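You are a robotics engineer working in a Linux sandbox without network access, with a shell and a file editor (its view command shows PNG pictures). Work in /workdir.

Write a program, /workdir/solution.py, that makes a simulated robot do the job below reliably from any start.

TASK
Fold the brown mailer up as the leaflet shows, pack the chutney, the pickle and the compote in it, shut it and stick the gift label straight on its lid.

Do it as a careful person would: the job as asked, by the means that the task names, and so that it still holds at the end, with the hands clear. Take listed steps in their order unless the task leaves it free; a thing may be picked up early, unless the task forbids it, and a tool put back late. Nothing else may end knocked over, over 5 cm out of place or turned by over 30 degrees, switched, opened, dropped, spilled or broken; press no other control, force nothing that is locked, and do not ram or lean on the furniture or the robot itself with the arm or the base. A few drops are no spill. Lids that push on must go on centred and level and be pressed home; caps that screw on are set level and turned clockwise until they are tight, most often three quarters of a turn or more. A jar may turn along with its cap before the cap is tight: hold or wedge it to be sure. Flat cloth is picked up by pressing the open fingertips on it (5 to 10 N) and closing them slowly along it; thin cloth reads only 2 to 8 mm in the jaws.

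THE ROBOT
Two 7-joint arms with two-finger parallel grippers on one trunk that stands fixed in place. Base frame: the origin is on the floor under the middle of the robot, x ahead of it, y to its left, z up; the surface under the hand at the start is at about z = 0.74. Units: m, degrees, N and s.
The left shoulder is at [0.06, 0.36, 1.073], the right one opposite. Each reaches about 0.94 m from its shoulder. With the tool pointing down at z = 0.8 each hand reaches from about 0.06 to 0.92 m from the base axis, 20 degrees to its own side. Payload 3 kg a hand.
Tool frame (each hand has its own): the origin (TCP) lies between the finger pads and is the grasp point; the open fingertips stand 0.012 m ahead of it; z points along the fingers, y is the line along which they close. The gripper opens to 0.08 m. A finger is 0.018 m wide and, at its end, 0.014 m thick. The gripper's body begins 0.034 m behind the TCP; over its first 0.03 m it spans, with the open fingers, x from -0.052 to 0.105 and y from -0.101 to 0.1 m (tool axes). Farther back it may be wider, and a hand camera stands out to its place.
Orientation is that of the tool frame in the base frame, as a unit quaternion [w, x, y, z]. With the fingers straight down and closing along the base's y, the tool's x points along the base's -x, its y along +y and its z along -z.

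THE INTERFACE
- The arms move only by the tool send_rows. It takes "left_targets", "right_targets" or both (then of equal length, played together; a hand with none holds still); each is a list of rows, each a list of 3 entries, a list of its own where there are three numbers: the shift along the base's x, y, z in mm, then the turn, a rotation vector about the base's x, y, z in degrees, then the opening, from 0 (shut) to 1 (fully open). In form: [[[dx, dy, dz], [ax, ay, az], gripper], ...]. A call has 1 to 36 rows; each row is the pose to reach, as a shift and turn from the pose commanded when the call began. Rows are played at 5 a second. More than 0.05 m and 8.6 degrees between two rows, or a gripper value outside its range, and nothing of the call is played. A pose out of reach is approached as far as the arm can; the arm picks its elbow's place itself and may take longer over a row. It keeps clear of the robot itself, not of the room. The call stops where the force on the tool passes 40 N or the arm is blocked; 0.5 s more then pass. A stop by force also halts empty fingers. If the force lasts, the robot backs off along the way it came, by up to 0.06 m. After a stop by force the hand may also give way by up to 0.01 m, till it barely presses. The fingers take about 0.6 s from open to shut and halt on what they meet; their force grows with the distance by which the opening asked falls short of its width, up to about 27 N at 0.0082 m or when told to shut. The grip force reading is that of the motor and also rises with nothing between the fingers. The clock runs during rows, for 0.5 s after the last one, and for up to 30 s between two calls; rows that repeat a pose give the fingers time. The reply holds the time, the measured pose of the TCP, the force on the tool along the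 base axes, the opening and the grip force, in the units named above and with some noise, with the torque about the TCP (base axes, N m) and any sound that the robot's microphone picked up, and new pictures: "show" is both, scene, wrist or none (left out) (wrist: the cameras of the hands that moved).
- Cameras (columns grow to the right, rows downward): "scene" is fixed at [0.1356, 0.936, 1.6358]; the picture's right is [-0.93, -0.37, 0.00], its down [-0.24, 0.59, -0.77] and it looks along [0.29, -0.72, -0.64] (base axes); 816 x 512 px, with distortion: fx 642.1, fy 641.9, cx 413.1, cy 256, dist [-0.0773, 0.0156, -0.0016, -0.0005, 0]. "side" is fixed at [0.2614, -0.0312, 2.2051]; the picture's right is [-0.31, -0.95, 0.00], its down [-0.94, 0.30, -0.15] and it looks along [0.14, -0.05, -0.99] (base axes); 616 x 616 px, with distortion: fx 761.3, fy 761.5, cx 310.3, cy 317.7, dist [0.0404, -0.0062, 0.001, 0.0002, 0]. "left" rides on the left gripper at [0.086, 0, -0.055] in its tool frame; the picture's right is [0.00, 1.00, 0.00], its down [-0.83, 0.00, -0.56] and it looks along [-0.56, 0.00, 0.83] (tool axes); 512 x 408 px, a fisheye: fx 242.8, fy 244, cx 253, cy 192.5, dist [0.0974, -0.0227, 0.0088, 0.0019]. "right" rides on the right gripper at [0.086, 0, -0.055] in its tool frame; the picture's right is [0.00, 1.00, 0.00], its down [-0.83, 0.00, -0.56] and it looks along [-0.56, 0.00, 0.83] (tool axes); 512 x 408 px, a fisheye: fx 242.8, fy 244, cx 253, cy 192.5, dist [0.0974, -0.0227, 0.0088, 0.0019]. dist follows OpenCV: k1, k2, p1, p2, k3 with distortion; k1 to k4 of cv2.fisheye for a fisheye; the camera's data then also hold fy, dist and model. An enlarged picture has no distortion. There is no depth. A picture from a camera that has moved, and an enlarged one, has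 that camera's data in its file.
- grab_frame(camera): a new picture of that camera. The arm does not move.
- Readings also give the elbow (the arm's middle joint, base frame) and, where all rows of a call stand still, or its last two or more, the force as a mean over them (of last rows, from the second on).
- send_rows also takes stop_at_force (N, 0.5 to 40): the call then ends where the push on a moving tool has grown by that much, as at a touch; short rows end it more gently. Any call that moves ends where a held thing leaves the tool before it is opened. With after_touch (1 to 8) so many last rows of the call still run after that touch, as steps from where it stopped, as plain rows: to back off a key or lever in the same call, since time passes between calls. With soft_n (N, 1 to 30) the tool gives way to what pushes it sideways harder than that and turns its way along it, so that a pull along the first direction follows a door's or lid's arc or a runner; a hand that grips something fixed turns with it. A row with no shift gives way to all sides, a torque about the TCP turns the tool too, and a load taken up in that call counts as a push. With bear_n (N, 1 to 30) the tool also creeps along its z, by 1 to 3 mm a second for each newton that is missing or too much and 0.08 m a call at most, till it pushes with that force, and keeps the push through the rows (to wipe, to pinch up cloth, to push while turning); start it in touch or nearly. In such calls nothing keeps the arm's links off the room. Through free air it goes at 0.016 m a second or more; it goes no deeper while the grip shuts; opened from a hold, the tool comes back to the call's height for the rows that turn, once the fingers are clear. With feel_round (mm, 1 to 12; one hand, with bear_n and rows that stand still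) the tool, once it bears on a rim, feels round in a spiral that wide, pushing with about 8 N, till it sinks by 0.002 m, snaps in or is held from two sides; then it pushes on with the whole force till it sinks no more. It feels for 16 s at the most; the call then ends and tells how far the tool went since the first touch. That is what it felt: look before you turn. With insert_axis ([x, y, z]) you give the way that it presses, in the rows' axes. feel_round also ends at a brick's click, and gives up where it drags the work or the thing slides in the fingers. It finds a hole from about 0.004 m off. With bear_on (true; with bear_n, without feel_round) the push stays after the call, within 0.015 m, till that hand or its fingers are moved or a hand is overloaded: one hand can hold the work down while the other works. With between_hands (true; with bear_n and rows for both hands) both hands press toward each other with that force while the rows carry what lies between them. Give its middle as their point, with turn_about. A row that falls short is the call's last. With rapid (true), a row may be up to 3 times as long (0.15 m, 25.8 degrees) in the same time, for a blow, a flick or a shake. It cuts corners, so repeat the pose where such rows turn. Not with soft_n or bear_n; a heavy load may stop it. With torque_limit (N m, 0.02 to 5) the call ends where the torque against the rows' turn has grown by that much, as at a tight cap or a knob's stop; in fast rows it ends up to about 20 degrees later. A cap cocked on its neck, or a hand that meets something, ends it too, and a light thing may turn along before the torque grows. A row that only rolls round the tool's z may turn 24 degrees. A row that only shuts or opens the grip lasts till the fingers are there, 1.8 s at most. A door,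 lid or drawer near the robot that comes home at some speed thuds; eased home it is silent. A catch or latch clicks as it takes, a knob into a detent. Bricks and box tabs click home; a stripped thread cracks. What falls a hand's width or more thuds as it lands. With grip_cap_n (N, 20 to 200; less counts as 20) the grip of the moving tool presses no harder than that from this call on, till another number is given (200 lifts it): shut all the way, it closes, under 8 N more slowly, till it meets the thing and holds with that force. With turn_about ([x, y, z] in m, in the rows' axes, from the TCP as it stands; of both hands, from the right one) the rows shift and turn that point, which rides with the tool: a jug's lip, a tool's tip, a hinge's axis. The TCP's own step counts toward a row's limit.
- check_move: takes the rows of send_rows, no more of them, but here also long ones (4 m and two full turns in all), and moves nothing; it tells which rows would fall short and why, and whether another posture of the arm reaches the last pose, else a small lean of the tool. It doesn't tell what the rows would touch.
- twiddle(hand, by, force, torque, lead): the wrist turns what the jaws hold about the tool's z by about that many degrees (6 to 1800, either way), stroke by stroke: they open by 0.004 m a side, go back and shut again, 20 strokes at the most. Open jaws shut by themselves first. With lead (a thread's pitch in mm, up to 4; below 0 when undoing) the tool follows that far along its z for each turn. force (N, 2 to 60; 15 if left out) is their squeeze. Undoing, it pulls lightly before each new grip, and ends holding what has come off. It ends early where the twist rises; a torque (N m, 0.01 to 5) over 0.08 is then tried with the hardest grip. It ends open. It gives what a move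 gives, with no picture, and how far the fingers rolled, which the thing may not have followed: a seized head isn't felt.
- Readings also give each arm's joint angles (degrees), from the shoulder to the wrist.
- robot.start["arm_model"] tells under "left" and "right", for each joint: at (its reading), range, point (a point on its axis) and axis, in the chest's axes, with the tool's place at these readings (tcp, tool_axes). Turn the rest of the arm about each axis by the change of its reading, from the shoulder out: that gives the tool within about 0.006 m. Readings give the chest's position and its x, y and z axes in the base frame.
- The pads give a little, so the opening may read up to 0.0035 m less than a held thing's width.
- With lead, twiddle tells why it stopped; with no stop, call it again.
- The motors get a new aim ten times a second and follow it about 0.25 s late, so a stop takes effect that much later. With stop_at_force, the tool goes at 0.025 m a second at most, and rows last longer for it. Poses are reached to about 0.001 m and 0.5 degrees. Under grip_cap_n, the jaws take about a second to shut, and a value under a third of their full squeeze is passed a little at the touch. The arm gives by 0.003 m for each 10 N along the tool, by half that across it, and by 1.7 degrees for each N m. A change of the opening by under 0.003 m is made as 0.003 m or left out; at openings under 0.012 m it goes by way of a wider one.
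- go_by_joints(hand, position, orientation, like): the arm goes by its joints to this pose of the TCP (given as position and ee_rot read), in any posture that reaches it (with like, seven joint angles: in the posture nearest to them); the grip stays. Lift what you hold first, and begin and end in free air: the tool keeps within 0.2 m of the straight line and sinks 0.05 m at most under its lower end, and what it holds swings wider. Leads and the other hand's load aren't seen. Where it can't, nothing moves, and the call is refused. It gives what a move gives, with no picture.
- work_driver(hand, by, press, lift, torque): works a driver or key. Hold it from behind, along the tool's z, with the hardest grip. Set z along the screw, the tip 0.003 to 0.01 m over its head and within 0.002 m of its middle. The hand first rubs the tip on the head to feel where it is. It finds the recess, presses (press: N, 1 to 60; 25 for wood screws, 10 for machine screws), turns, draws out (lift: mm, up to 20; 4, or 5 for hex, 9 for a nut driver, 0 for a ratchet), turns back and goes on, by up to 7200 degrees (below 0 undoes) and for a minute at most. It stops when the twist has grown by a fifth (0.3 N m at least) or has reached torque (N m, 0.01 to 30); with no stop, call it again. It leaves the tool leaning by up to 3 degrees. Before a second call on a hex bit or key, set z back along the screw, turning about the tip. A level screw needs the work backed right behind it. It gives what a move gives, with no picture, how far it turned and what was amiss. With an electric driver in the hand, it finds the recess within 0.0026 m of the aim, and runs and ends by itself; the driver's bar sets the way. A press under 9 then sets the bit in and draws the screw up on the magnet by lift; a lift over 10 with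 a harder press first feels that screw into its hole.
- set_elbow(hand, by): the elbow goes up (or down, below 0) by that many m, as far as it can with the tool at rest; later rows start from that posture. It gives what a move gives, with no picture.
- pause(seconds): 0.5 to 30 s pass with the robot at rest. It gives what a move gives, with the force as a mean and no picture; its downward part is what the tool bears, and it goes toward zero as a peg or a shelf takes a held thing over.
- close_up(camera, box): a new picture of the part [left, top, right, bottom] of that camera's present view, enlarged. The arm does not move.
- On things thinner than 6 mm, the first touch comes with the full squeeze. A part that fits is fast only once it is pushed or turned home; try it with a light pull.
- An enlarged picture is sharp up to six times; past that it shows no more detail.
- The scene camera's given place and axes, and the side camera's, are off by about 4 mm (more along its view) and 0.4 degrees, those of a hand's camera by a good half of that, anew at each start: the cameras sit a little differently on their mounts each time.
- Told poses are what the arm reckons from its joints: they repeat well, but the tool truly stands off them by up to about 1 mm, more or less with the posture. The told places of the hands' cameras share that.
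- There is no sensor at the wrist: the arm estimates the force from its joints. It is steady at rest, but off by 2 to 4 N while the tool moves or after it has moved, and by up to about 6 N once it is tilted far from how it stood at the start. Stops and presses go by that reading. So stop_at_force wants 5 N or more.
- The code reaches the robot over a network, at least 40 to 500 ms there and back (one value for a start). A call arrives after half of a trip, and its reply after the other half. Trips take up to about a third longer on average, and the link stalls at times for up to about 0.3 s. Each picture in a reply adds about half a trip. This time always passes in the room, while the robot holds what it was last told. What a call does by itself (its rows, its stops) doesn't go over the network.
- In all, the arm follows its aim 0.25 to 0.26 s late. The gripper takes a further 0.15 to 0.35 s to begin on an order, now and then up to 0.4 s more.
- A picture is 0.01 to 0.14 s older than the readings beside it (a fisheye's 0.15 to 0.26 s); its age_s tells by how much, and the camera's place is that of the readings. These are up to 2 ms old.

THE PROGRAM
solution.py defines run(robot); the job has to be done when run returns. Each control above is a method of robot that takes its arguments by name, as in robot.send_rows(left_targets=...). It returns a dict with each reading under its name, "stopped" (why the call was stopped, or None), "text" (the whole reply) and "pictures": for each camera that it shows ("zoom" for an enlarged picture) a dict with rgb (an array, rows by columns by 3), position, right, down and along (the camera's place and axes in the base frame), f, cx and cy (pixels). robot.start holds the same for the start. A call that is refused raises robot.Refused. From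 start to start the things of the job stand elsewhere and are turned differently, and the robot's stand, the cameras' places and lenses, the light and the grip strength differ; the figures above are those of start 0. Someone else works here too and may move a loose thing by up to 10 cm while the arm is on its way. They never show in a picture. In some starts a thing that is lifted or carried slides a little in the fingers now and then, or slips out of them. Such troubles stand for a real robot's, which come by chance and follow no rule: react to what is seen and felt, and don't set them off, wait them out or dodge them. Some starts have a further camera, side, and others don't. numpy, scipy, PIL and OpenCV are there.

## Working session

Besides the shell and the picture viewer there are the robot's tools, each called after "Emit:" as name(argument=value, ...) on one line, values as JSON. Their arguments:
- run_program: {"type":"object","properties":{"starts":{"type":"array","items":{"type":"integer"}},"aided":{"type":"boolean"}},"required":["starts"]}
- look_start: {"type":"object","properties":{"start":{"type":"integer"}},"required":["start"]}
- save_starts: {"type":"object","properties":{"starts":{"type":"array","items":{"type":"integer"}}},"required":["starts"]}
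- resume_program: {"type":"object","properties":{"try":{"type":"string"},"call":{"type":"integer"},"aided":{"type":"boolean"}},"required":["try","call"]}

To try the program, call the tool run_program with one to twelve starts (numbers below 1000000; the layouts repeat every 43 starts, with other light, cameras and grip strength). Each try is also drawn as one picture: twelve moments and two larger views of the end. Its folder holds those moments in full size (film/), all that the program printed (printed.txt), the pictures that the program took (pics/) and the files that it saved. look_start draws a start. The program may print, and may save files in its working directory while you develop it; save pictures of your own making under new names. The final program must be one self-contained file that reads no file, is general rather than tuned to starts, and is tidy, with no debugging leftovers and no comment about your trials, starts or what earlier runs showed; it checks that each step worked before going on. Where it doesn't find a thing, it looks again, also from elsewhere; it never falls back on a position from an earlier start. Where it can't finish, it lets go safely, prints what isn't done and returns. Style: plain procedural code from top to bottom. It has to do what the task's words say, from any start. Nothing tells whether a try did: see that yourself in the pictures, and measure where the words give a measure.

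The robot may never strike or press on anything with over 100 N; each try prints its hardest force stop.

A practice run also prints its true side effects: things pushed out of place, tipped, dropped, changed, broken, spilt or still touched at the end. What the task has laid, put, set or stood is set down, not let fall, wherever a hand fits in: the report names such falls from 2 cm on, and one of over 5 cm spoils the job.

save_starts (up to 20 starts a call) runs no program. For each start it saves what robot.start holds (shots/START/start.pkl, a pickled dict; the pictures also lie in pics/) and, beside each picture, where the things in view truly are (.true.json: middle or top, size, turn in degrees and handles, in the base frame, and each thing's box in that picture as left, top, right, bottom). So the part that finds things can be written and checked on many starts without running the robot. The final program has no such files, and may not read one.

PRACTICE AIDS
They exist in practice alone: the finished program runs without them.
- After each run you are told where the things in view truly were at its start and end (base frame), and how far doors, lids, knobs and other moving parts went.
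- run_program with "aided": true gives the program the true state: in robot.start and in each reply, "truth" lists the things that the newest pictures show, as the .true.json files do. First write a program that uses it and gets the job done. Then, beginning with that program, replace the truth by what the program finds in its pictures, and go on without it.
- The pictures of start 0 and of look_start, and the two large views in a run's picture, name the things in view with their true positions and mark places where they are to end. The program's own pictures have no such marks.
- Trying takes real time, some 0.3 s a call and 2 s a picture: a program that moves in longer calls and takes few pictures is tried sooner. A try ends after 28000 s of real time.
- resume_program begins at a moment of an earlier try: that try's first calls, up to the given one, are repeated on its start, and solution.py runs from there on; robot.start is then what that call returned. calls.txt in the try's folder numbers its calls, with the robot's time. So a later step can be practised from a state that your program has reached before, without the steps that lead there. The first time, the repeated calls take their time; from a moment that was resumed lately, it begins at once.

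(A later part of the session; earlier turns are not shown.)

```bash
cd /workdir; cat dev/lib.py; cat dev/fold.py
```

```text
import numpy as np, cv2, pickle, json
from scipy.spatial.transform import Rotation as Rot, Slerp
np.set_printoptions(precision=1, suppress=True, linewidth=200)
S = {}
DOWN = np.diag([-1.0, 1.0, -1.0])
def rv(v): return Rot.from_rotvec(np.radians(v)).as_matrix()
def rx(a): return rv([a,0,0])
def ry(a): return rv([0,a,0])
def rz(a): return rv([0,0,a])
def sind(a): return np.sin(np.radians(a))
def cosd(a): return np.cos(np.radians(a))
def V(*a): return np.array(a,float)
def measured(h):
    r=S['last']; q=r[h+'_ee_rot']
    return np.array(r[h+'_position'])*1000, Rot.from_quat([q[1],q[2],q[3],q[0]]).as_matrix()
def sync(h):
    p,R=measured(h); S[h]=(p,R,S[h][2])
def init(robot):
    S['robot']=robot; S['last']=robot.start; S['n']=0
    st=robot.start if 'arm_model' in robot.start else pickle.load(open('/workdir/shots/12/start.pkl','rb'))
    S['model']=st['arm_model']; S['chest']=(np.array(robot.start['chest position'])*1000,np.array(robot.start['chest axes']).T)
    for h in ('left','right'):
        p,R=measured(h); S[h]=(p,R,robot.start[h+'_opening']*1000)
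    if robot.start['time_s']>0:
        import glob
        best=(2.0,None)
        for f in sorted(glob.glob('/workdir/runs/*/state.jsonl')):
            for l in open(f):
                j=json.loads(l); e=sum(np.linalg.norm(measured(h)[0]-j['m'][h]) for h in ('left','right'))+abs(j['t']-robot.start['time_s'])*0.2
                if e<best[0]: best=(e,j)
        print('resume match',best[0])
        if best[1]:
            for h in ('left','right'): S[h]=(np.array(best[1][h][0]),np.array(best[1][h][1]),best[1][h][2])
            if best[1]['c']: setbox(best[1]['c'],best[1]['yaw'])
def savestate():
    with open('state.jsonl','a') as f: f.write(json.dumps({'t':S['last']['time_s'],'m':{h:measured(h)[0].tolist() for h in ('left','right')},'c':S['c'].tolist() if 'c' in S else None,'yaw':S.get('yaw'),**{h:[S[h][0].tolist(),S[h][1].tolist(),float(S[h][2])] for h in ('left','right')}})+'\n')
def call(name,**k):
    r=getattr(S['robot'],name)(**k)
    if 'left_position' in r:
        S['last']=r
        if name=='send_rows':
            with open('log.jsonl','a') as f: f.write(json.dumps({'k':k,'r':{a:b for a,b in r.items() if a not in('pictures','text','truth')},'truth':r.get('truth')},default=str)+'\n')
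        for l in r['text'].split('\n'):
            if 'sound' in l or 'heard' in l or 'click' in l or 'thud' in l: print('  SOUND',l)
    if 'truth' in r: S['truth']=r['truth']
    return r
def steps(a,b,v,w):
    return max(np.linalg.norm(b[0]-a[0])/(v*0.2), np.degrees(Rot.from_matrix(b[1]@a[1].T).magnitude())/(w*0.2),1e-3)
def blend(a,b,t):
    d=Rot.from_matrix(b[1]@a[1].T).as_rotvec()
    return a[0]+(b[0]-a[0])*t, Rot.from_rotvec(d*t).as_matrix()@a[1], a[2]+(b[2]-a[2])*t
def move(left=None,right=None,v=150,w=40,hold=0,free=False,**opt):
    """paths are lists of world poses (p mm, R, opening mm); equally long lists are played in step"""
    paths={h:(p if isinstance(p,list) else [p]) for h,p in (('left',left),('right',right)) if p is not None}
    n=max(len(p) for p in paths.values())
    paths={h:[S[h]]+p+[p[-1]]*(n-len(p)) for h,p in paths.items()}
    rows={h:[] for h in paths}
    for i in range(n):
        m=int(np.ceil(max(steps(p[i],p[i+1],v,w) for p in paths.values())))
        for h,p in paths.items(): rows[h]+=[blend(p[i],p[i+1],(j+1)/m) for j in range(m)]
    for h in rows: rows[h]+=[rows[h][-1]]*hold
    N=len(rows[h])
    for i in range(0,N,36):
        k={}
        for h in rows:
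            p0,R0,_=S[h]
            k[h+'_targets']=[[(p-p0).round(3).tolist(),np.degrees(Rot.from_matrix(R@R0.T).as_rotvec()).round(3).tolist(),float(np.clip(g/80,0,1))] for p,R,g in rows[h][i:i+36]]
        before={h:S[h] for h in rows}
        r=call('send_rows',**k,**opt)
        for h in rows: S[h]=rows[h][i:i+36][-1]
        bad=[l for l in r['text'].split('\n') if 'out of reach' in l]
        if bad:
            print('  SHORT',bad)
            for h in rows:
                if any(l.startswith(h) for l in bad): sync(h)
        if r['stopped']:
            if 'stop_at_force' not in opt: print('  STOP',r['stopped'][:90])
            sync('left'); sync('right'); savestate()
            return r
    for h in rows:
        e=measured(h)[0]-S[h][0]
        if np.linalg.norm(e)>16 and 'bear_n' not in opt: print('  off',h,e, [l for l in r['text'].split('\n') if ':' not in l or 'short' in l])
        if free or 'bear_n' in opt: sync(h)
    savestate()
    return r
def setbox(c,yaw): S['c']=V(c[0],c[1],740); S['yaw']=yaw; S['B']=rz(yaw)
def W(p,R=None,g=0,tip=(0,0,12)):
    """pose whose tool point `tip` is at box-frame point p"""
    R=S['B']@(DOWN if R is None else R)
    return S['c']+S['B']@np.array(p,float)-R@np.array(tip,float), R, g
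def where(h,tip=(0,0,12)):
    p,R=measured(h); return S['B'].T@(p+R@np.array(tip,float)-S['c'])
def force(h): return S['B'].T@np.array(S['last'][h+'_contact_force'])
def things():
    t=S['truth']; t=t['things'] if isinstance(t,dict) else t
    return {x['name']:x for x in t}
PIV={'':(0,0),' back wall':(66.5,0),' front wall':(-66.5,0),' left outer wall':(0,108.4),' right outer wall':(0,-108.4)}
FLAT={' lid':(135.4,0),' tuck flap':(265.2,0),' left wall top':(0,177.4),' right wall top':(0,-177.4),' left inner wall':(0,184.2),' right inner wall':(0,-184.2),' left back ear':(101.7,105),' right back ear':(101.7,-105),' left front ear':(-101.7,105),' right front ear':(-101.7,-105),' left lid wing':(198.7,97),' right lid wing':(198.7,-97)}
def boxfit():
    t=things(); A=[];Bw=[]
    for n,p in {**PIV,**FLAT}.items():
        x=t.get('brown mailer'+n)
        if x is None: continue
        q=x.get('pivot',x['centre'])
        if n in FLAT and q[2]>0.7425: continue
        A.append(p); Bw.append(np.array(q[:2])*1000)
    A=np.array(A,float); Bw=np.array(Bw); m=t.get('brown mailer')
    a=A-A.mean(0); b=Bw-Bw.mean(0); sn=(a[:,0]*b[:,1]-a[:,1]*b[:,0]).sum(); cs=(a*b).sum()
    if m: sn+=3000*sind(m['yaw']+90); cs+=3000*cosd(m['yaw']+90)
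    yaw=np.degrees(np.arctan2(sn,cs))
    return Bw.mean(0)-rz(yaw)[:2,:2]@A.mean(0),yaw
def boxtruth(): setbox(*boxfit())
def short(n): return {'back wall':'BACK','front wall':'FRONT','lid':'LID','tuck flap':'TUCK'}.get(n[13:]) or ''.join(w[0] for w in n.split()[2:])
def report(tag,cams=('side','scene'),save=True):
    d={}
    for c in cams:
        r=call('grab_frame',camera=c); d.update(things())
        if save: cv2.imwrite(f"v{S['n']:02d}_{tag}_{c}.png",r['pictures'][c]['rgb'][:,:,::-1])
    S['n']+=1; S['seen']=d
    m=d.get('brown mailer',{})
    if m: m=((S['B'].T@(np.array(m['centre'])*1000-S['c'])).round(0).tolist(),round(m['yaw']+90-S['yaw']),m['tilt'])
    print(tag,'t=%.0f'%S['last']['time_s'],m,' '.join(f"{short(n)}={t['now']:.0f}" for n,t in sorted(d.items()) if 'now' in t and abs(t['now'])>0.5),'| L',where('left'),force('left'),'R',where('right'),force('right'))
def zoom(tag,cam,p,half=150):
    """enlarged picture round a box-frame point"""
    c=S.setdefault('cams',{}).get(cam)
    if c is None or cam in ('left','right'): c=S['cams'][cam]=call('grab_frame',camera=cam)['pictures'][cam]
    d=(S['c']+S['B']@np.array(p,float))/1000-c['position']; z=d@c['along']
    u=c['cx']+c['f']*(d@c['right'])/z; v=c['cy']+c['f']*(d@c['down'])/z; s=half/1000*c['f']/z; H,Wd=c['rgb'].shape[:2]
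    r=call('close_up',camera=cam,box=[int(max(0,u-s)),int(max(0,v-s)),int(min(Wd,u+s)),int(min(H,v+s))])
    cv2.imwrite(f"z{S['n']:02d}_{tag}_{cam}.png",r['pictures']['zoom']['rgb'][:,:,::-1]); S['n']+=1
def press(h,n):
    r=move(**{h:S[h]},hold=8,bear_n=n,bear_on=True); return r
def walls():
    t=things(); o={}
    for key,names,sx in (('B',('left back ear','right back ear'),1),('F',('left front ear','right front ear'),-1),('L',('left lid wing','right lid wing'),1)):
        for n in names:
            x=t.get('brown mailer '+n)
            if x:
                a=S['B'].T@np.array(x['axis'])*(1 if n[0]=='l' else -1)*sx; o[key]=np.degrees(np.arctan2(a[2],a[0]*sx))
    return o
def ang():
    t=things(); m=t.get('brown mailer',{}); c,yaw=boxfit(); d=S['B'].T@(V(*c,740)-S['c'])
    return f"[{d[0]:.1f} {d[1]:.1f} {yaw-S['yaw']:.1f} t{m.get('tilt')}] "+''.join(f'{k}{v:.0f} ' for k,v in walls().items())+' '.join(f"{short(n)}={t['now']:.0f}" for n,t in sorted(t.items()) if 'now' in t and abs(t['now'])>1.5 and not ('ear' in n and abs(t['now']-90.5)<2))
def flapframe(h,u,R0):
    """h hinge point (box frame), u outward unit vector, R0 upright hand"""
    u=np.array(u,float); ax=np.cross(u,[0,0,1]); sg=np.sign(R0[:,1]@u)
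    def pose(s,z,rho=0,g=80):
        return W(V(h[0],h[1],0)+u*s+V(0,0,z),rv(ax*rho)@R0,g,(0,sg*g/2,12))
    return pose
def arc(pose,a,r,rho=0,g=80):
    return pose(r*cosd(a)+1.5*sind(a),1.5+r*sind(a)-1.5*cosd(a),rho,g)
def clearview():
    move(left=(V(400,420,1100),DOWN,80),right=(V(400,-450,1100),DOWN,80)); call('grab_frame',camera='side')
def pic(tag,c):
    r=call('grab_frame',camera=c); cv2.imwrite(f"v{S['n']:02d}_{tag}_{c}.png",r['pictures'][c]['rgb'][:,:,::-1]); S['n']+=1
def hold(hand,x,y,lean=12,z=-3):
    sg=1 if hand=='left' else -1; R=rx(-sg*lean)@rz(-90*sg)@DOWN
    move(**{hand:W((x,y,100),R,80)}); move(**{hand:W((x,y,10),R,80)}); move(**{hand:W((x,y,z),R,80)},v=25)
def up(hand,dz=90):
    p,R,g=S[hand]; move(**{hand:(p+V(0,0,dz),R,g)})
def E(a): return V(cosd(a),sind(a))
def Nn(a): return V(sind(a),-cosd(a))
def chain(th,sm,d): return V(0,1.5)+69*E(th)+7*E(th+sm/2)+d*E(th+sm)+1.5*Nn(th+sm)
def liftpath(pose,L,cut=4,s0=0,top=54,t=-3.5):
    r=L-cut
    return [pose(s0+r*cosd(a),0.2+r*sind(a),t) for a in np.arange(6,top+1,6)]
def toedge(hand,pose,L,cut=4,t=-3.5):
    move(**{hand:[pose(L+8,110,t),pose(L+8,6,t)]}); f0=force(hand); move(**{hand:[pose(L+6,0.2,t),pose(L-cut,0.2,t)]},v=25)
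    print('  edge',force(hand)-f0)
def stage1(hand,pose,L,top=66):
    toedge(hand,pose,L); move(**{hand:liftpath(pose,L,4,0,top)}); print('  lift',force(hand),ang())
    move(**{hand:[pose(L*cosd(top)+6,L*sind(top)+6,-3.5),pose(L+6,L*sind(top),-10),pose(L+8,12,-20)]}); print('  rest',ang())
def stage2(pose,L,top,rend=48,lend=0):
    path=[]
    for a in np.arange(20,66,7.5):    # edge rides on the pad
        ln=20; e=V(0,1.5)+L*E(a)+1.5*Nn(a); h=np.interp(a,[20,65],[17,12])
        path.append(pose(*(e-h*E(90-ln)),-ln))
    for a in list(np.arange(75,top,10))+[top]:
        path.append(arc(pose,a,np.interp(a,[70,110],[L-12,rend]),np.interp(a,[70,130],[-20,lend])))
    return path
from scipy.optimize import least_squares
def armfk(h,q):
    m=S['model'][h]; R=np.eye(3); t=np.zeros(3); pts=[]
    for a,p,d in zip(m['axis'],m['point'],np.array(q)-m['at']):
        p=np.array(p)*1000; pts.append(R@p+t); T=rv(np.array(a)*d); t=t+R@(p-T@p); R=R@T
    C=S['chest'][1]
    return S['chest'][0]+C@(R@(np.array(m['tcp'])*1000)+t), C@R@np.array(m['tool_axes']).T, S['chest'][0]+np.array(pts)@C.T
def swivel(h,pts):
    u=pts[5]-pts[1]; u/=np.linalg.norm(u); e=pts[3]-pts[1]; side=np.cross([0,0,1],u); side/=np.linalg.norm(side)
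    return np.degrees(np.arctan2(e@side,e@np.cross(u,side)))*(1 if h=='left' else -1)
def ik(h,pose,sw,q0=None):
    lo,hi=np.array(S['model'][h]['range']).T
    def res(q):
        p,R,pts=armfk(h,q)
        return np.r_[p-pose[0],np.degrees(Rot.from_matrix(R@pose[1].T).as_rotvec())*3,(swivel(h,pts)-sw)*0.2]
    sg=1 if h=='left' else -1; best=None
    for j7 in ((-135,-45,45) if q0 is None else (0,)):
        r=least_squares(res,V(0,25,-10*sg,130,0,25,j7) if q0 is None else q0,bounds=(lo+3,hi-3),max_nfev=60)
        if best is None or r.cost<best.cost-1e-3: best=r
    return best.x,np.sqrt(2*best.cost)
def posture(h,sw=30,pose=None):
    pose=pose or S[h]; q,e=ik(h,pose,sw); x,y,z,w=Rot.from_matrix(pose[1]).as_quat()
    r=call('go_by_joints',hand=h,position=(pose[0]/1000).tolist(),orientation=[w,x,y,z],like=q.tolist())
    S[h]=(pose[0],pose[1],S[h][2]); savestate(); print('posture',h,q.round(),round(e,1),joints(h))
def joints(h):
    q=np.array(S['last'][h+'_joint angles']); return f"q{q.round().astype(int)} sw{swivel(h,armfk(h,q)[2]):.0f}"
SG={'left':1,'right':-1}
def go(hand,pose,z=140,**k):
    """up, across, down to pose; z is the TCP's height over the table"""
    p,R,g=S[hand]; q=pose[0]; h=max(740+z,q[2])
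    path=[(V(p[0],p[1],max(h,p[2])),R,g),(V(q[0],q[1],h),pose[1],pose[2]),pose]
    return move(**{hand:path},v=220,**k)
def bear(hand,n,f0):
    for _ in range(3):
        e=n-(force(hand)[2]-f0)
        if abs(e)<3: break
        p,R,g=S[hand]; move(**{hand:(p-V(0,0,np.clip(e/3,-6,6)),R,g)},v=30)
def holdat(hand,x,y,lean=12,R=None,z=-3,g=80):
    sg=SG[hand]; R=rx(-sg*lean)@(rz(-90*sg)@DOWN if R is None else R)
    go(hand,W((x,y,12),R,g)); f0=force(hand)[2]; move(**{hand:W((x,y,z),R,g)},v=30); bear(hand,28,f0); boxtruth()
def focus(x0,x1,y0,y1,cam='side'):
    if 'cam'+cam not in S: S['cam'+cam]=call('grab_frame',camera=cam)['pictures'][cam]
    c=S['cam'+cam]; P=np.array([(S['c']+S['B']@V(x,y,0))/1000-c['position'] for x in (x0,x1) for y in (y0,y1)])
    z=P@c['along']; u=c['cx']+c['f']*(P@c['right'])/z; v=c['cy']+c['f']*(P@c['down'])/z
    call('close_up',camera=cam,box=[int(u.min()),int(v.min()),int(u.max()),int(v.max())]); print(' '.join(short(n) for n in things()))
def s1(hand,pose,L,top=66,cut=4,t=-3.5):
    go(hand,pose(L+8,7,t)); f0=force(hand); move(**{hand:[pose(L+6,0.2,t),pose(L-cut,0.2,t)]},v=25); f=force(hand)-f0
    move(**{hand:liftpath(pose,L,cut,0,top)}); a=ang()
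    move(**{hand:[pose(L*cosd(top)+6,L*sind(top)+6,-3.5),pose(L+6,L*sind(top),-10)]}); print('s1',hand,f,a,'->',ang()); boxtruth()
def s2(hand,pose,L,top,rend=50,lend=-12,gend=30):
    path=[]
    for a in np.arange(20,66,7.5):
        e=V(0,1.5)+L*E(a)+1.5*Nn(a); h=np.interp(a,[20,65],[17,12]); path.append(pose(*(e-h*E(70)),-20))
    def over(a): return arc(pose,a,np.interp(a,[70,110],[L-12,rend]),np.interp(a,[70,130],[-20,lend]),np.interp(a,[90,130],[80,gend]))
    path+=[over(a) for a in list(np.arange(75,top,10))+[top]]
    go(hand,pose(L+10,9,-20)); move(**{hand:path},hold=1); a=ang(); f=force(hand)
    move(**{hand:[over(a) for a in np.arange(top-10,70,-12)]+[pose(40,60,-20)]}); print('s2',hand,f,a,'->',ang()); boxtruth()
def look(tag):
    pic(tag,'scene'); pic(tag,'side')
def ch(th,sm,d): return V(108.5,1.5)+69*E(th)+7*E(th+0.13*sm)+d*E(th+sm)+1.5*Nn(th+sm)
def fingerA(sg,y,z,g,lean=0,outer=False):
    return W((0,sg*y,z),rx(-sg*lean)@DOWN,g,(0,-sg*(g/2+(14 if outer else 0)),12))
def carry(h,top=88):
    sg=SG[h]
    def pin(th,lean,g):
        q=V(108.5,1.5)+69*E(th)+7*E(th+0.13*(90+lean-th))+44*E(90+lean)
        return W((0,sg*q[0],q[1]),rx(sg*lean)@DOWN,g)
    go(h,pin(0,-4,50)); move(**{h:pin(0,-4,0)},hold=4); print('pinch',force(h),S['last'][h+'_opening'],ang())
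    move(**{h:[pin(t,np.interp(t,[0,40,90],[-4,10,10]),0) for t in np.linspace(0,top,8)[1:]]}); print('carry',force(h),ang())
    move(**{h:[pin(t,10,0) for t in (75,60,45)]}); move(**{h:pin(45,10,50)},hold=2); up(h,40); print('carry rest',ang()); boxtruth()
def claw(sg,th,dirn,d,extra=0,h=10):
    """finger A's inner corner on the inner wall, finger B's pad on the ridge"""
    a=ch(th,dirn-th,d); r=V(108.5,1.5)+73*E(th)+1.5*Nn(th); u=r-a; L=np.linalg.norm(u)
    lean=max(0,-np.degrees(np.arctan2(u[1],u[0]))+np.degrees(np.arcsin(h/L)))
    return fingerA(sg,*a,u@E(-lean)+extra,lean)

def stroke(h,sx,w0,w1,lean,keep=False):
    """pinch the ear of the back (sx=1) or front wall and turn it rigidly from w0 to w1"""
    sg=SG[h]
    def at(w,g,out=0):
        q=V(66.5,1.5)+50*E(w)+42*E(w+90); t=lean-(w-w0); q=q+out*E(90-t)
        return W((sx*q[0],sg*105,q[1]),ry(sx*t)@DOWN,g,(0,0,0))
    go(h,at(w0,40,35)); move(**{h:at(w0,40)}); move(**{h:at(w0,0)},hold=4); print('pinch',force(h),S['last'][h+'_opening'],ang())
    move(**{h:[at(w,0) for w in np.linspace(w0,w1,9)[1:]]}); print('stroke',force(h),ang())
    if keep: return
    w=0.565*w1-4
    move(**{h:[at(x,0) for x in np.linspace(w1,w,5)[1:]]}); move(**{h:at(w,40)},hold=2); move(**{h:at(w,40,45)}); print('rest',ang()); boxtruth()
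def flaps(h):
    sg=SG[h]
    for x in (92,-92):
        ear=flapframe((x,sg*105),(0,sg,0),DOWN)
        s1(h,ear,62); s2(h,ear,62,178)
    s1(h,flapframe((0,sg*184.5),(0,sg,0),DOWN),66)
def part1():
    clearview(); boxtruth()
    holdat('right',0,-215); flaps('left'); up('left'); up('right')
    holdat('left',0,160,18); flaps('right')
    stroke('right',-1,0,86,35); up('right'); up('left')
    holdat('right',0,-160,18)
    stroke('left',1,0,52,50); stroke('left',1,20,72,52); stroke('left',1,32,89,56,True)
def barpose(w,hh,lean,yaw,g=40,y=-66):
    e=V(66.5,1.5)+69*E(w)+1.5*Nn(w)
    return W((-e[0]-9*sind(yaw),y,e[1]),rz(-yaw)@ry(lean)@rz(90)@DOWN,g,(0,g/2,12-hh))
def hover(pose,z=170): return (V(pose[0][0],pose[0][1],740+z),pose[1],pose[2])
def turnabout(h,point,axis,deg,n=4):
    p,R,g=S[h]; c=S['c']+S['B']@np.array(point,float); a=S['B']@np.array(axis,float)
    return move(**{h:[(c+rv(a*t)@(p-c),rv(a*t)@R,g) for t in np.linspace(0,deg,n+1)[1:]]})
def now(n): return things()['brown mailer '+n]['now']
def prong(h,x,z,g=55,lean=78,yaw=0,depth=9,roll=0):
    """fingers lie across the ears; (x,z) is the front finger's lower inner edge in the ears' plane"""
    sg=SG[h]; R=ry(roll)@rx(-sg*lean)@rz(90*sg)@DOWN@rx(sg*yaw)
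    return W((x,sg*105,z),R,g,(-9.5,sg*g/2,12-depth))
def earpt(w,s=0):
    a=64-13.5*s/28; o=37.5+24.5*s/28
    return V(-66.5-a*cosd(w)+o*sind(w),1.5+a*sind(w)+o*cosd(w))
def dragpt(w):
    p=earpt(w,9); c=earpt(w)
    return p if w<61 else V(c[0]+9,c[1])
def prongs(h='right'):
    up(h,110); w0=walls()['F']; x,z=dragpt(w0); p=prong(h,x,z+25); p1=(p[0]+S['B']@V(0,70*SG[h],40),p[1],p[2])
    posture(h,10,p1); move(**{h:[p1,p]}); f0=force(h); boxtruth(); w0=walls()['F']; x,z=dragpt(w0)
    move(**{h:prong(h,x,z-5.5)},v=40); print('press',force(h)-f0,ang())
    move(**{h:[prong(h,*(dragpt(w)+V(0,-5.5))) for w in np.linspace(w0,90,9)[1:]]},v=60); print('drag',force(h)-f0,ang())
    x,z=dragpt(90); move(**{h:prong(h,x+5,z-6.5,g=47)},hold=3); print('close',force(h)-f0,ang())
def tab(h):
    o,t,i=(now(h+' '+n) for n in ('outer wall','wall top','inner wall')); p=V(108.5,1.5)+69*E(o)+7*E(o+t)+70*E(o+t+i)
    return f"tab y{p[0]:.2f} z{p[1]:.2f} ({o},{t},{i})"
def latch(h):
    sg=SG[h]; o='left' if h=='right' else 'right'
    def rep(t): print(t,force(h),where(h),S['last'][h+'_opening'],S['last'][h+'_grasp_force'],ang()[:32],tab(h),force(o))
    def at(y,z,g): return W((0,sg*y,z),DOWN,g)
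    move(**{h:[at(100,34,20),at(103,34,14),at(104,34,0)]},v=40,hold=3); rep('sq')
    y=sg*(where(h)[1]+force(h)[1]/4)+S['last'][h+'_opening']*500+11
    move(**{h:at(y-16,34,60)},hold=2); f0=force(h)[2]
    move(**{h:[at(y,33,60),at(y,24,56)]},v=25); rep('palm')
    move(**{h:[at(y,23,g) for g in (50,45,40,36,32)]})
    for g in (28,24,20,16):
        move(**{h:at(y,22,g)},hold=2); rep('shut')
        if S['last'][h+'_grasp_force']>6: break
    r=move(**{h:at(y-1,17,g)},v=20); rep('press')
    if not r['stopped']: r=move(**{h:at(y-2,8,g)},v=60,hold=1); rep('home')
    p,R,_=S[h]; move(**{h:(p+V(0,0,5),R,44)},hold=2); up(h,80); print('latched',ang())
    return 'click' in r['text']
def roll(h):
    sg=SG[h]
    s2(h,flapframe((0,sg*184.5),(0,sg,0),DOWN),66,150,lend=-25,gend=80)
    carry(h)
    go(h,fingerA(sg,195,100,66,40))
    move(**{h:[fingerA(sg,*ch(44,d-44,50),66,40) for d in (100,115,130,146)]+[claw(sg,48,148,48)]*2}); print('claw',force(h),ang())
    move(**{h:[claw(sg,t,d,48) for t,d in ((65,158),(80,170),(88,185))]}); print(force(h),ang())
    move(**{h:[claw(sg,90,dirn,d) for dirn,d in ((205,46),(225,46),(243,50))]},v=60); print(force(h),ang())
    return latch(h)
def ridgehold(h,lean=12):
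    sg=SG[h]; R=rx(-sg*lean)@DOWN; tip=(0,-sg*30,-35)
    go(h,W((0,sg*107,82),R,80,tip),z=150); f0=force(h)[2]; move(**{h:[W((0,sg*114,74),R,80,tip),W((0,sg*114,64),R,80,tip)]},v=25); bear(h,22,f0); print('hold',force(h),where(h,tip),ang()); boxtruth()
```

```bash
cd /workdir; ls dev; cat dev/e18.py; echo ------; cat dev/e23.py; echo ------; cat dev/e24.py; cat tools/pack.py
```

```text
e01.py
e02.py
e03.py
e04.py
e05.py
e06.py
e07.py
e08.py
e09.py
e10.py
e11.py
e12.py
e13.py
e14.py
e15.py
e16.py
e17.py
e18.py
e19.py
e20.py
e21.py
e22.py
e23.py
e24.py
fold.py
lib.py
def run(robot):
    init(robot); call('grab_frame',camera='side'); boxtruth(); print(ang())
    turnabout('left',(66.5,0,1.5),(0,-1,0),91-walls()['B']); print(force('left'),ang()); boxtruth()
    prongs()
    p,R,g=S['left']; move(left=(p,R,40),hold=3); up('left',70); print('up',force('right'),ang(),joints('left')); boxtruth()
    h='left'; sg=1
    s2(h,flapframe((0,sg*184.5),(0,sg,0),DOWN),66,160,lend=-16,gend=10); print(force('right'))
    carry(h); print(force('right'))
    zoom('b','right',(0,100,60),150)
    go(h,fingerA(sg,195,100,66,40))
    move(**{h:[fingerA(sg,*ch(44,d-44,50),66,40) for d in (100,115,130,146)]}); print('A',force(h),ang())
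    move(**{h:claw(sg,48,148,48)},hold=2); print('claw',force(h),ang())
    for t,d in ((65,158),(80,170),(88,185)):
        move(**{h:claw(sg,t,d,48)}); print(t,force(h),ang())
    zoom('b','right',(0,100,60),150)
    for dirn,d in ((205,46),(225,46),(243,50)):
        r=move(**{h:claw(sg,90,dirn,d)},v=60); print(dirn,force(h),ang())
        if r['stopped']: return
    zoom('b','right',(0,100,60),150)
    for g,z in ((20,33),(13,33),(0,33),(0,30),(0,27),(0,24)):
        r=move(**{h:W((0,sg*(110.5-max(g,10)/2),z),DOWN,g)},v=60,hold=2); print(g,z,force(h),S['last'][h+'_opening'],ang())
        if r['stopped']: break
    zoom('b','right',(0,100,60),150)
    p,R,_=S[h]; move(**{h:(p,R,40)},hold=3); print('open',ang()); up(h); print('end',ang())
    zoom('a','scene',(0,100,30),130); zoom('b','right',(0,100,60),150)
------
def run(robot):
    init(robot); call('grab_frame',camera='side'); boxtruth(); print(ang(),force('right'))
    if not roll('left'): return
    p,R,g=S['right']; move(right=(p+V(0,0,15),R,60)); move(right=(p+S['B']@V(0,-70,70),R,60)); print('free',ang())
    posture('right',30,W((0,-230,170),DOWN,80)); call('grab_frame',camera='side'); boxtruth()
    ridgehold('left'); call('grab_frame',camera='side'); print(ang())
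    if not roll('right'): return
    up('left'); clearview(); print(ang()); zoom('a','scene',(0,0,80),200)
------
def run(robot):
    init(robot); up('left'); clearview(); boxtruth(); t=dict(things()); call('grab_frame',camera='scene'); t.update(things())
    print(ang()); zoom('a','scene',(0,0,80),200); zoom('a','side',(0,0,80),200)
    for n,x in t.items():
        if 'mailer' not in n or 'inside' in n: print(n,{a:b for a,b in x.items() if a not in('name','box')})
    for n,y in (('chutney',-62),('pickle',0),('compote',62)):
        c=np.array(t[n]['centre'])*1000; R=S['B']@DOWN
        go('left',(V(c[0],c[1],740+34),R,80),z=170); f0=force('left'); move(left=(S['left'][0],R,0),hold=3); print(n,S['last']['left_opening'],S['last']['left_grasp_force'])
        up('left',100); call('pause',seconds=1); print(force('left')-f0)
        move(left=[W((0,y,130),DOWN,0)]); zoom('j','scene',(0,y,100),150)
        r=move(left=[W((0,y,40),DOWN,0)]);r=move(left=[W((0,y,25),DOWN,0)],v=30); print(where('left'),force('left')-f0)
        move(left=(*S['left'][:2],62),hold=3); up('left',100)
    clearview(); zoom('a','side',(0,0,80),200)
import numpy as np
from scipy.optimize import differential_evolution
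def rect(c,psi,x0,x1,y0,y1,n=7):
    a=np.radians(psi); ey=np.array([np.sin(a),np.cos(a)]); ex=np.array([np.cos(a),-np.sin(a)])
    t=np.linspace(0,1,n); P=[(x0+(x1-x0)*s,y) for s in t for y in (y0,y1)]+[(x,y0+(y1-y0)*s) for s in t for x in (x0,x1)]
    P=np.array(P); return c+P[:,:1]*ex+P[:,1:]*ey
def clear(v,show=False):
    J=v[:6].reshape(3,2); out=[]
    for i in range(3):
        c=J[i]; psi=v[6+i]
        lo=np.vstack([rect(c,psi,-10,10,29,50),rect(c,psi,-10,10,-50,-29)]); hi=np.vstack([rect(c,psi,-10.5,10.5,40,55),rect(c,psi,-10.5,10.5,-55,-40)])
        body=np.vstack([rect(c,psi,-22,22,-101,101),rect(c,psi,-31,31,-60,60),rect(c,psi,27,52,-35,35)])
        o=[100-abs(hi[:,1]).max(),65-abs(hi[:,0]).max(),65-body[:,0].max()+3]
        for j in range(i): o+=[np.linalg.norm(lo-J[j],axis=1).min()-26,np.linalg.norm(c-J[j])-52]
        out+=o
        if show: print(c.round(),round(psi),np.round(o,1))
    return min(out)
for seed in range(3):
    r=differential_evolution(lambda v:-clear(v),[(-22,31),(-60,60)]*3+[(-60,60)]*3,seed=seed,maxiter=250,popsize=12,tol=1e-3); print(-r.fun); clear(r.x,True)
```

```bash
cd /workdir; ls runs | tail -5; ls runs/060_start12 runs/060_start12/film; tail -30 runs/060_start12/printed.txt; tail -5 runs/060_start12/calls.txt; ls view | head -50
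```

```text
056_start12
057_start12
058_start12
059_start12
060_start12
runs/060_start12:
calls.txt
film
film.png
log.jsonl
pics
printed.txt
solution.py
state.jsonl

runs/060_start12/film:
00_190s.png
01_200s.png
02_200s.png
03_211s.png
04_224s.png
05_236s.png
06_236s.png
07_252s.png
08_266s.png
09_281s.png
10_281s.png
11_290s.png
palm [-3.6 -1.  14.7] [  1.3 119.7  29.8] 0.0567 0.7 [-0.2 0.1 -0.1 t0] B91 F91 L90 l tab y85.86 z8.42 (90.2,37.5,127.3) [ 1.1  1.1 19.4]
shut [-0.2 -5.8 13.8] [  1.3 116.8  28.3] 0.0309 8.8 [-0.1 0.5 -0.1 t0] B91 F91 L90 l tab y102.04 z4.13 (90.4,58.3,121.3) [ 1.2  1.2 19.6]
press [-1.6 -3.2 24.3] [  1.2 116.3  27.6] 0.0303 6.4 [-0.1 0.5 -0.1 t0] B91 F91 L90 l tab y101.97 z3.30 (90.3,66.1,113.8) [ 1.7  1.2 19.3]
  SOUND heard: click, click
  STOP stopped in row 2 (left hand): the force on the tool passed its limit at 46 N (the readings
home [-0.5 -0.6  0.6] [  2.3 115.4  25.5] 0.0285 1.8 [-0.0 1.0 -0.1 t0] B91 F91 L90 l tab y100.88 z0.65 (89.6,89.2,90.3) [0.1 1.8 6.2]
latched [0.0 1.0 -0.0 t0] B91 F91 L90 liw=90 low=90 lwt=89 rfe=87
free [1.1 2.9 0.8 t0] B91 F90 L89 liw=90 low=90 lwt=89 riw=27
posture right [ 97. -30. -89. 143. -43.  47.  30.] 0.0 q[ 97 -27 -88 143 -40  45  28] sw28
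hold [-4.9  0.5 21.1] [ -1.2 112.1  71.1] [0.0 0.0 0.0 t0] B90 F90 L89 BACK=90 FRONT=90 liw=90 low=90 lwt=89 riw=27
[0.0 0.0 0.0 t0] B90 F90 L89 BACK=90 FRONT=90 liw=90 low=90 lwt=89 riw=27
s2 right [ 0.4 -0.5  1.1] [0.0 -0.0 0.0 t0] B90 F90 liw=90 low=90 lwt=89 rfe=87 riw=141 row=2 rwt=10 -> [0.1 0.1 0.1 t0] B90 F90 liw=90 low=90 lwt=89 rfe=87 riw=72
pinch [-0.3  0.5  0.2] 0.0027 [0.0 0.0 0.0 t0] B90 F89 liw=90 low=90 lwt=89 rfe=87 riw=83 rwt=2
carry [-3.1 -0.5 -0.6] [0.6 -0.2 0.1 t0] B90 F89 L89 liw=90 low=90 lwt=89 riw=16 row=87 rwt=-3
carry rest [0.6 -0.2 0.1 t0] B90 F89 L89 liw=90 low=90 lwt=89 riw=55 row=40
claw [-0.1  0.   1.4] [0.0 0.0 0.0 t0] B90 F89 liw=90 low=90 lwt=89 riw=94 row=49 rwt=5
[ 0.  -0.8  0.5] [0.0 0.0 0.0 t0] B90 F89 liw=90 low=90 lwt=89 riw=92 row=89 rwt=5
[-1.   2.1  5.5] [0.2 1.0 0.0 t0] B89 F89 liw=90 low=90 lwt=89 riw=140 row=90 rwt=13
  STOP stopped in row 4 (left hand): the force on the tool passed its limit at 40 N (the readings
sq [-1.4 -0.9  1.3] [ -0.4 -99.1  34. ] 0.012 29.2 [-0.8 3.9 -0.2 t0] B89 F89 liw=9 tab y94.74 z6.02 (90.5,43.6,129.1) [-2.   1.9  5.4]
palm [-5.   0.2 19.2] [   0.7 -115.5   30.2] 0.0576 0.2 [-1.1 -4.9 0.1 t0] B89 F89 liw=9 tab y75.60 z12.33 (88.8,42.8,113.3) [ 0.3 -2.3 -1.3]
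shut [-4.   4.1 20.4] [   1.  -113.3   29.6] 0.0279 0.6 [-1.1 -5.2 0.2 t0] B89 F89 liw=9 tab y93.02 z5.37 (90.0,53.4,118.5) [ 0.1 -2.2 -0.4]
shut [-2.4  4.  17.7] [   1.1 -113.6   29.2] 0.024 0.6 [-1.1 -5.2 0.2 t0] B89 F89 liw=9 tab y95.64 z4.61 (90.0,57.5,116.8) [-0.3 -2.2 -0.2]
shut [-2.9  4.3 17. ] [   1.1 -113.1   28.5] 0.0201 1.0 [-0.8 -5.3 0.4 t0] B89 F89 liw=9 tab y98.06 z3.69 (90.0,64.0,112.6) [-0.1 -2.5 -0.4]
shut [-0.8  5.8 17. ] [   1.1 -113.    28.2] 0.0165 1.3 [-0.9 -5.6 0.4 t0] B89 F89 liw=9 tab y100.80 z3.17 (90.0,67.7,111.3) [ 0.2 -2.9  0.2]
  SOUND heard: click, click
press [-4.5  3.8 23.8] [   1.5 -112.8   26. ] 0.0162 0.1 [-0.9 -5.6 0.4 t0] B89 F89 liw=9 tab y101.89 z1.11 (89.6,85.4,94.9) [ 0.5 -3.  -0.5]
  STOP stopped in row 2 (right hand): the force on the tool passed its limit at 50 N (the reading
home [1.3 0.4 1.5] [   2.  -113.1   26. ] 0.0162 0.0 [0.2 -5.5 0.4 t0] B89 F89 liw=92 tab y100.76 z0.67 (89.6,89.1,90.3) [-0.2 -0.3 -1. ]
latched [0.2 -5.5 0.4 t0] B89 F89 L89 liw=92 low=90 lwt=88 riw=90 row=90 rwt=89
138 286.0 s send_rows
139 287.0 s send_rows
140 288.0 s send_rows
141 289.2 s send_rows
142 290.4 s send_rows
bf.png
leaf.png
m.png
ortho_all.png
side_all.png
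```

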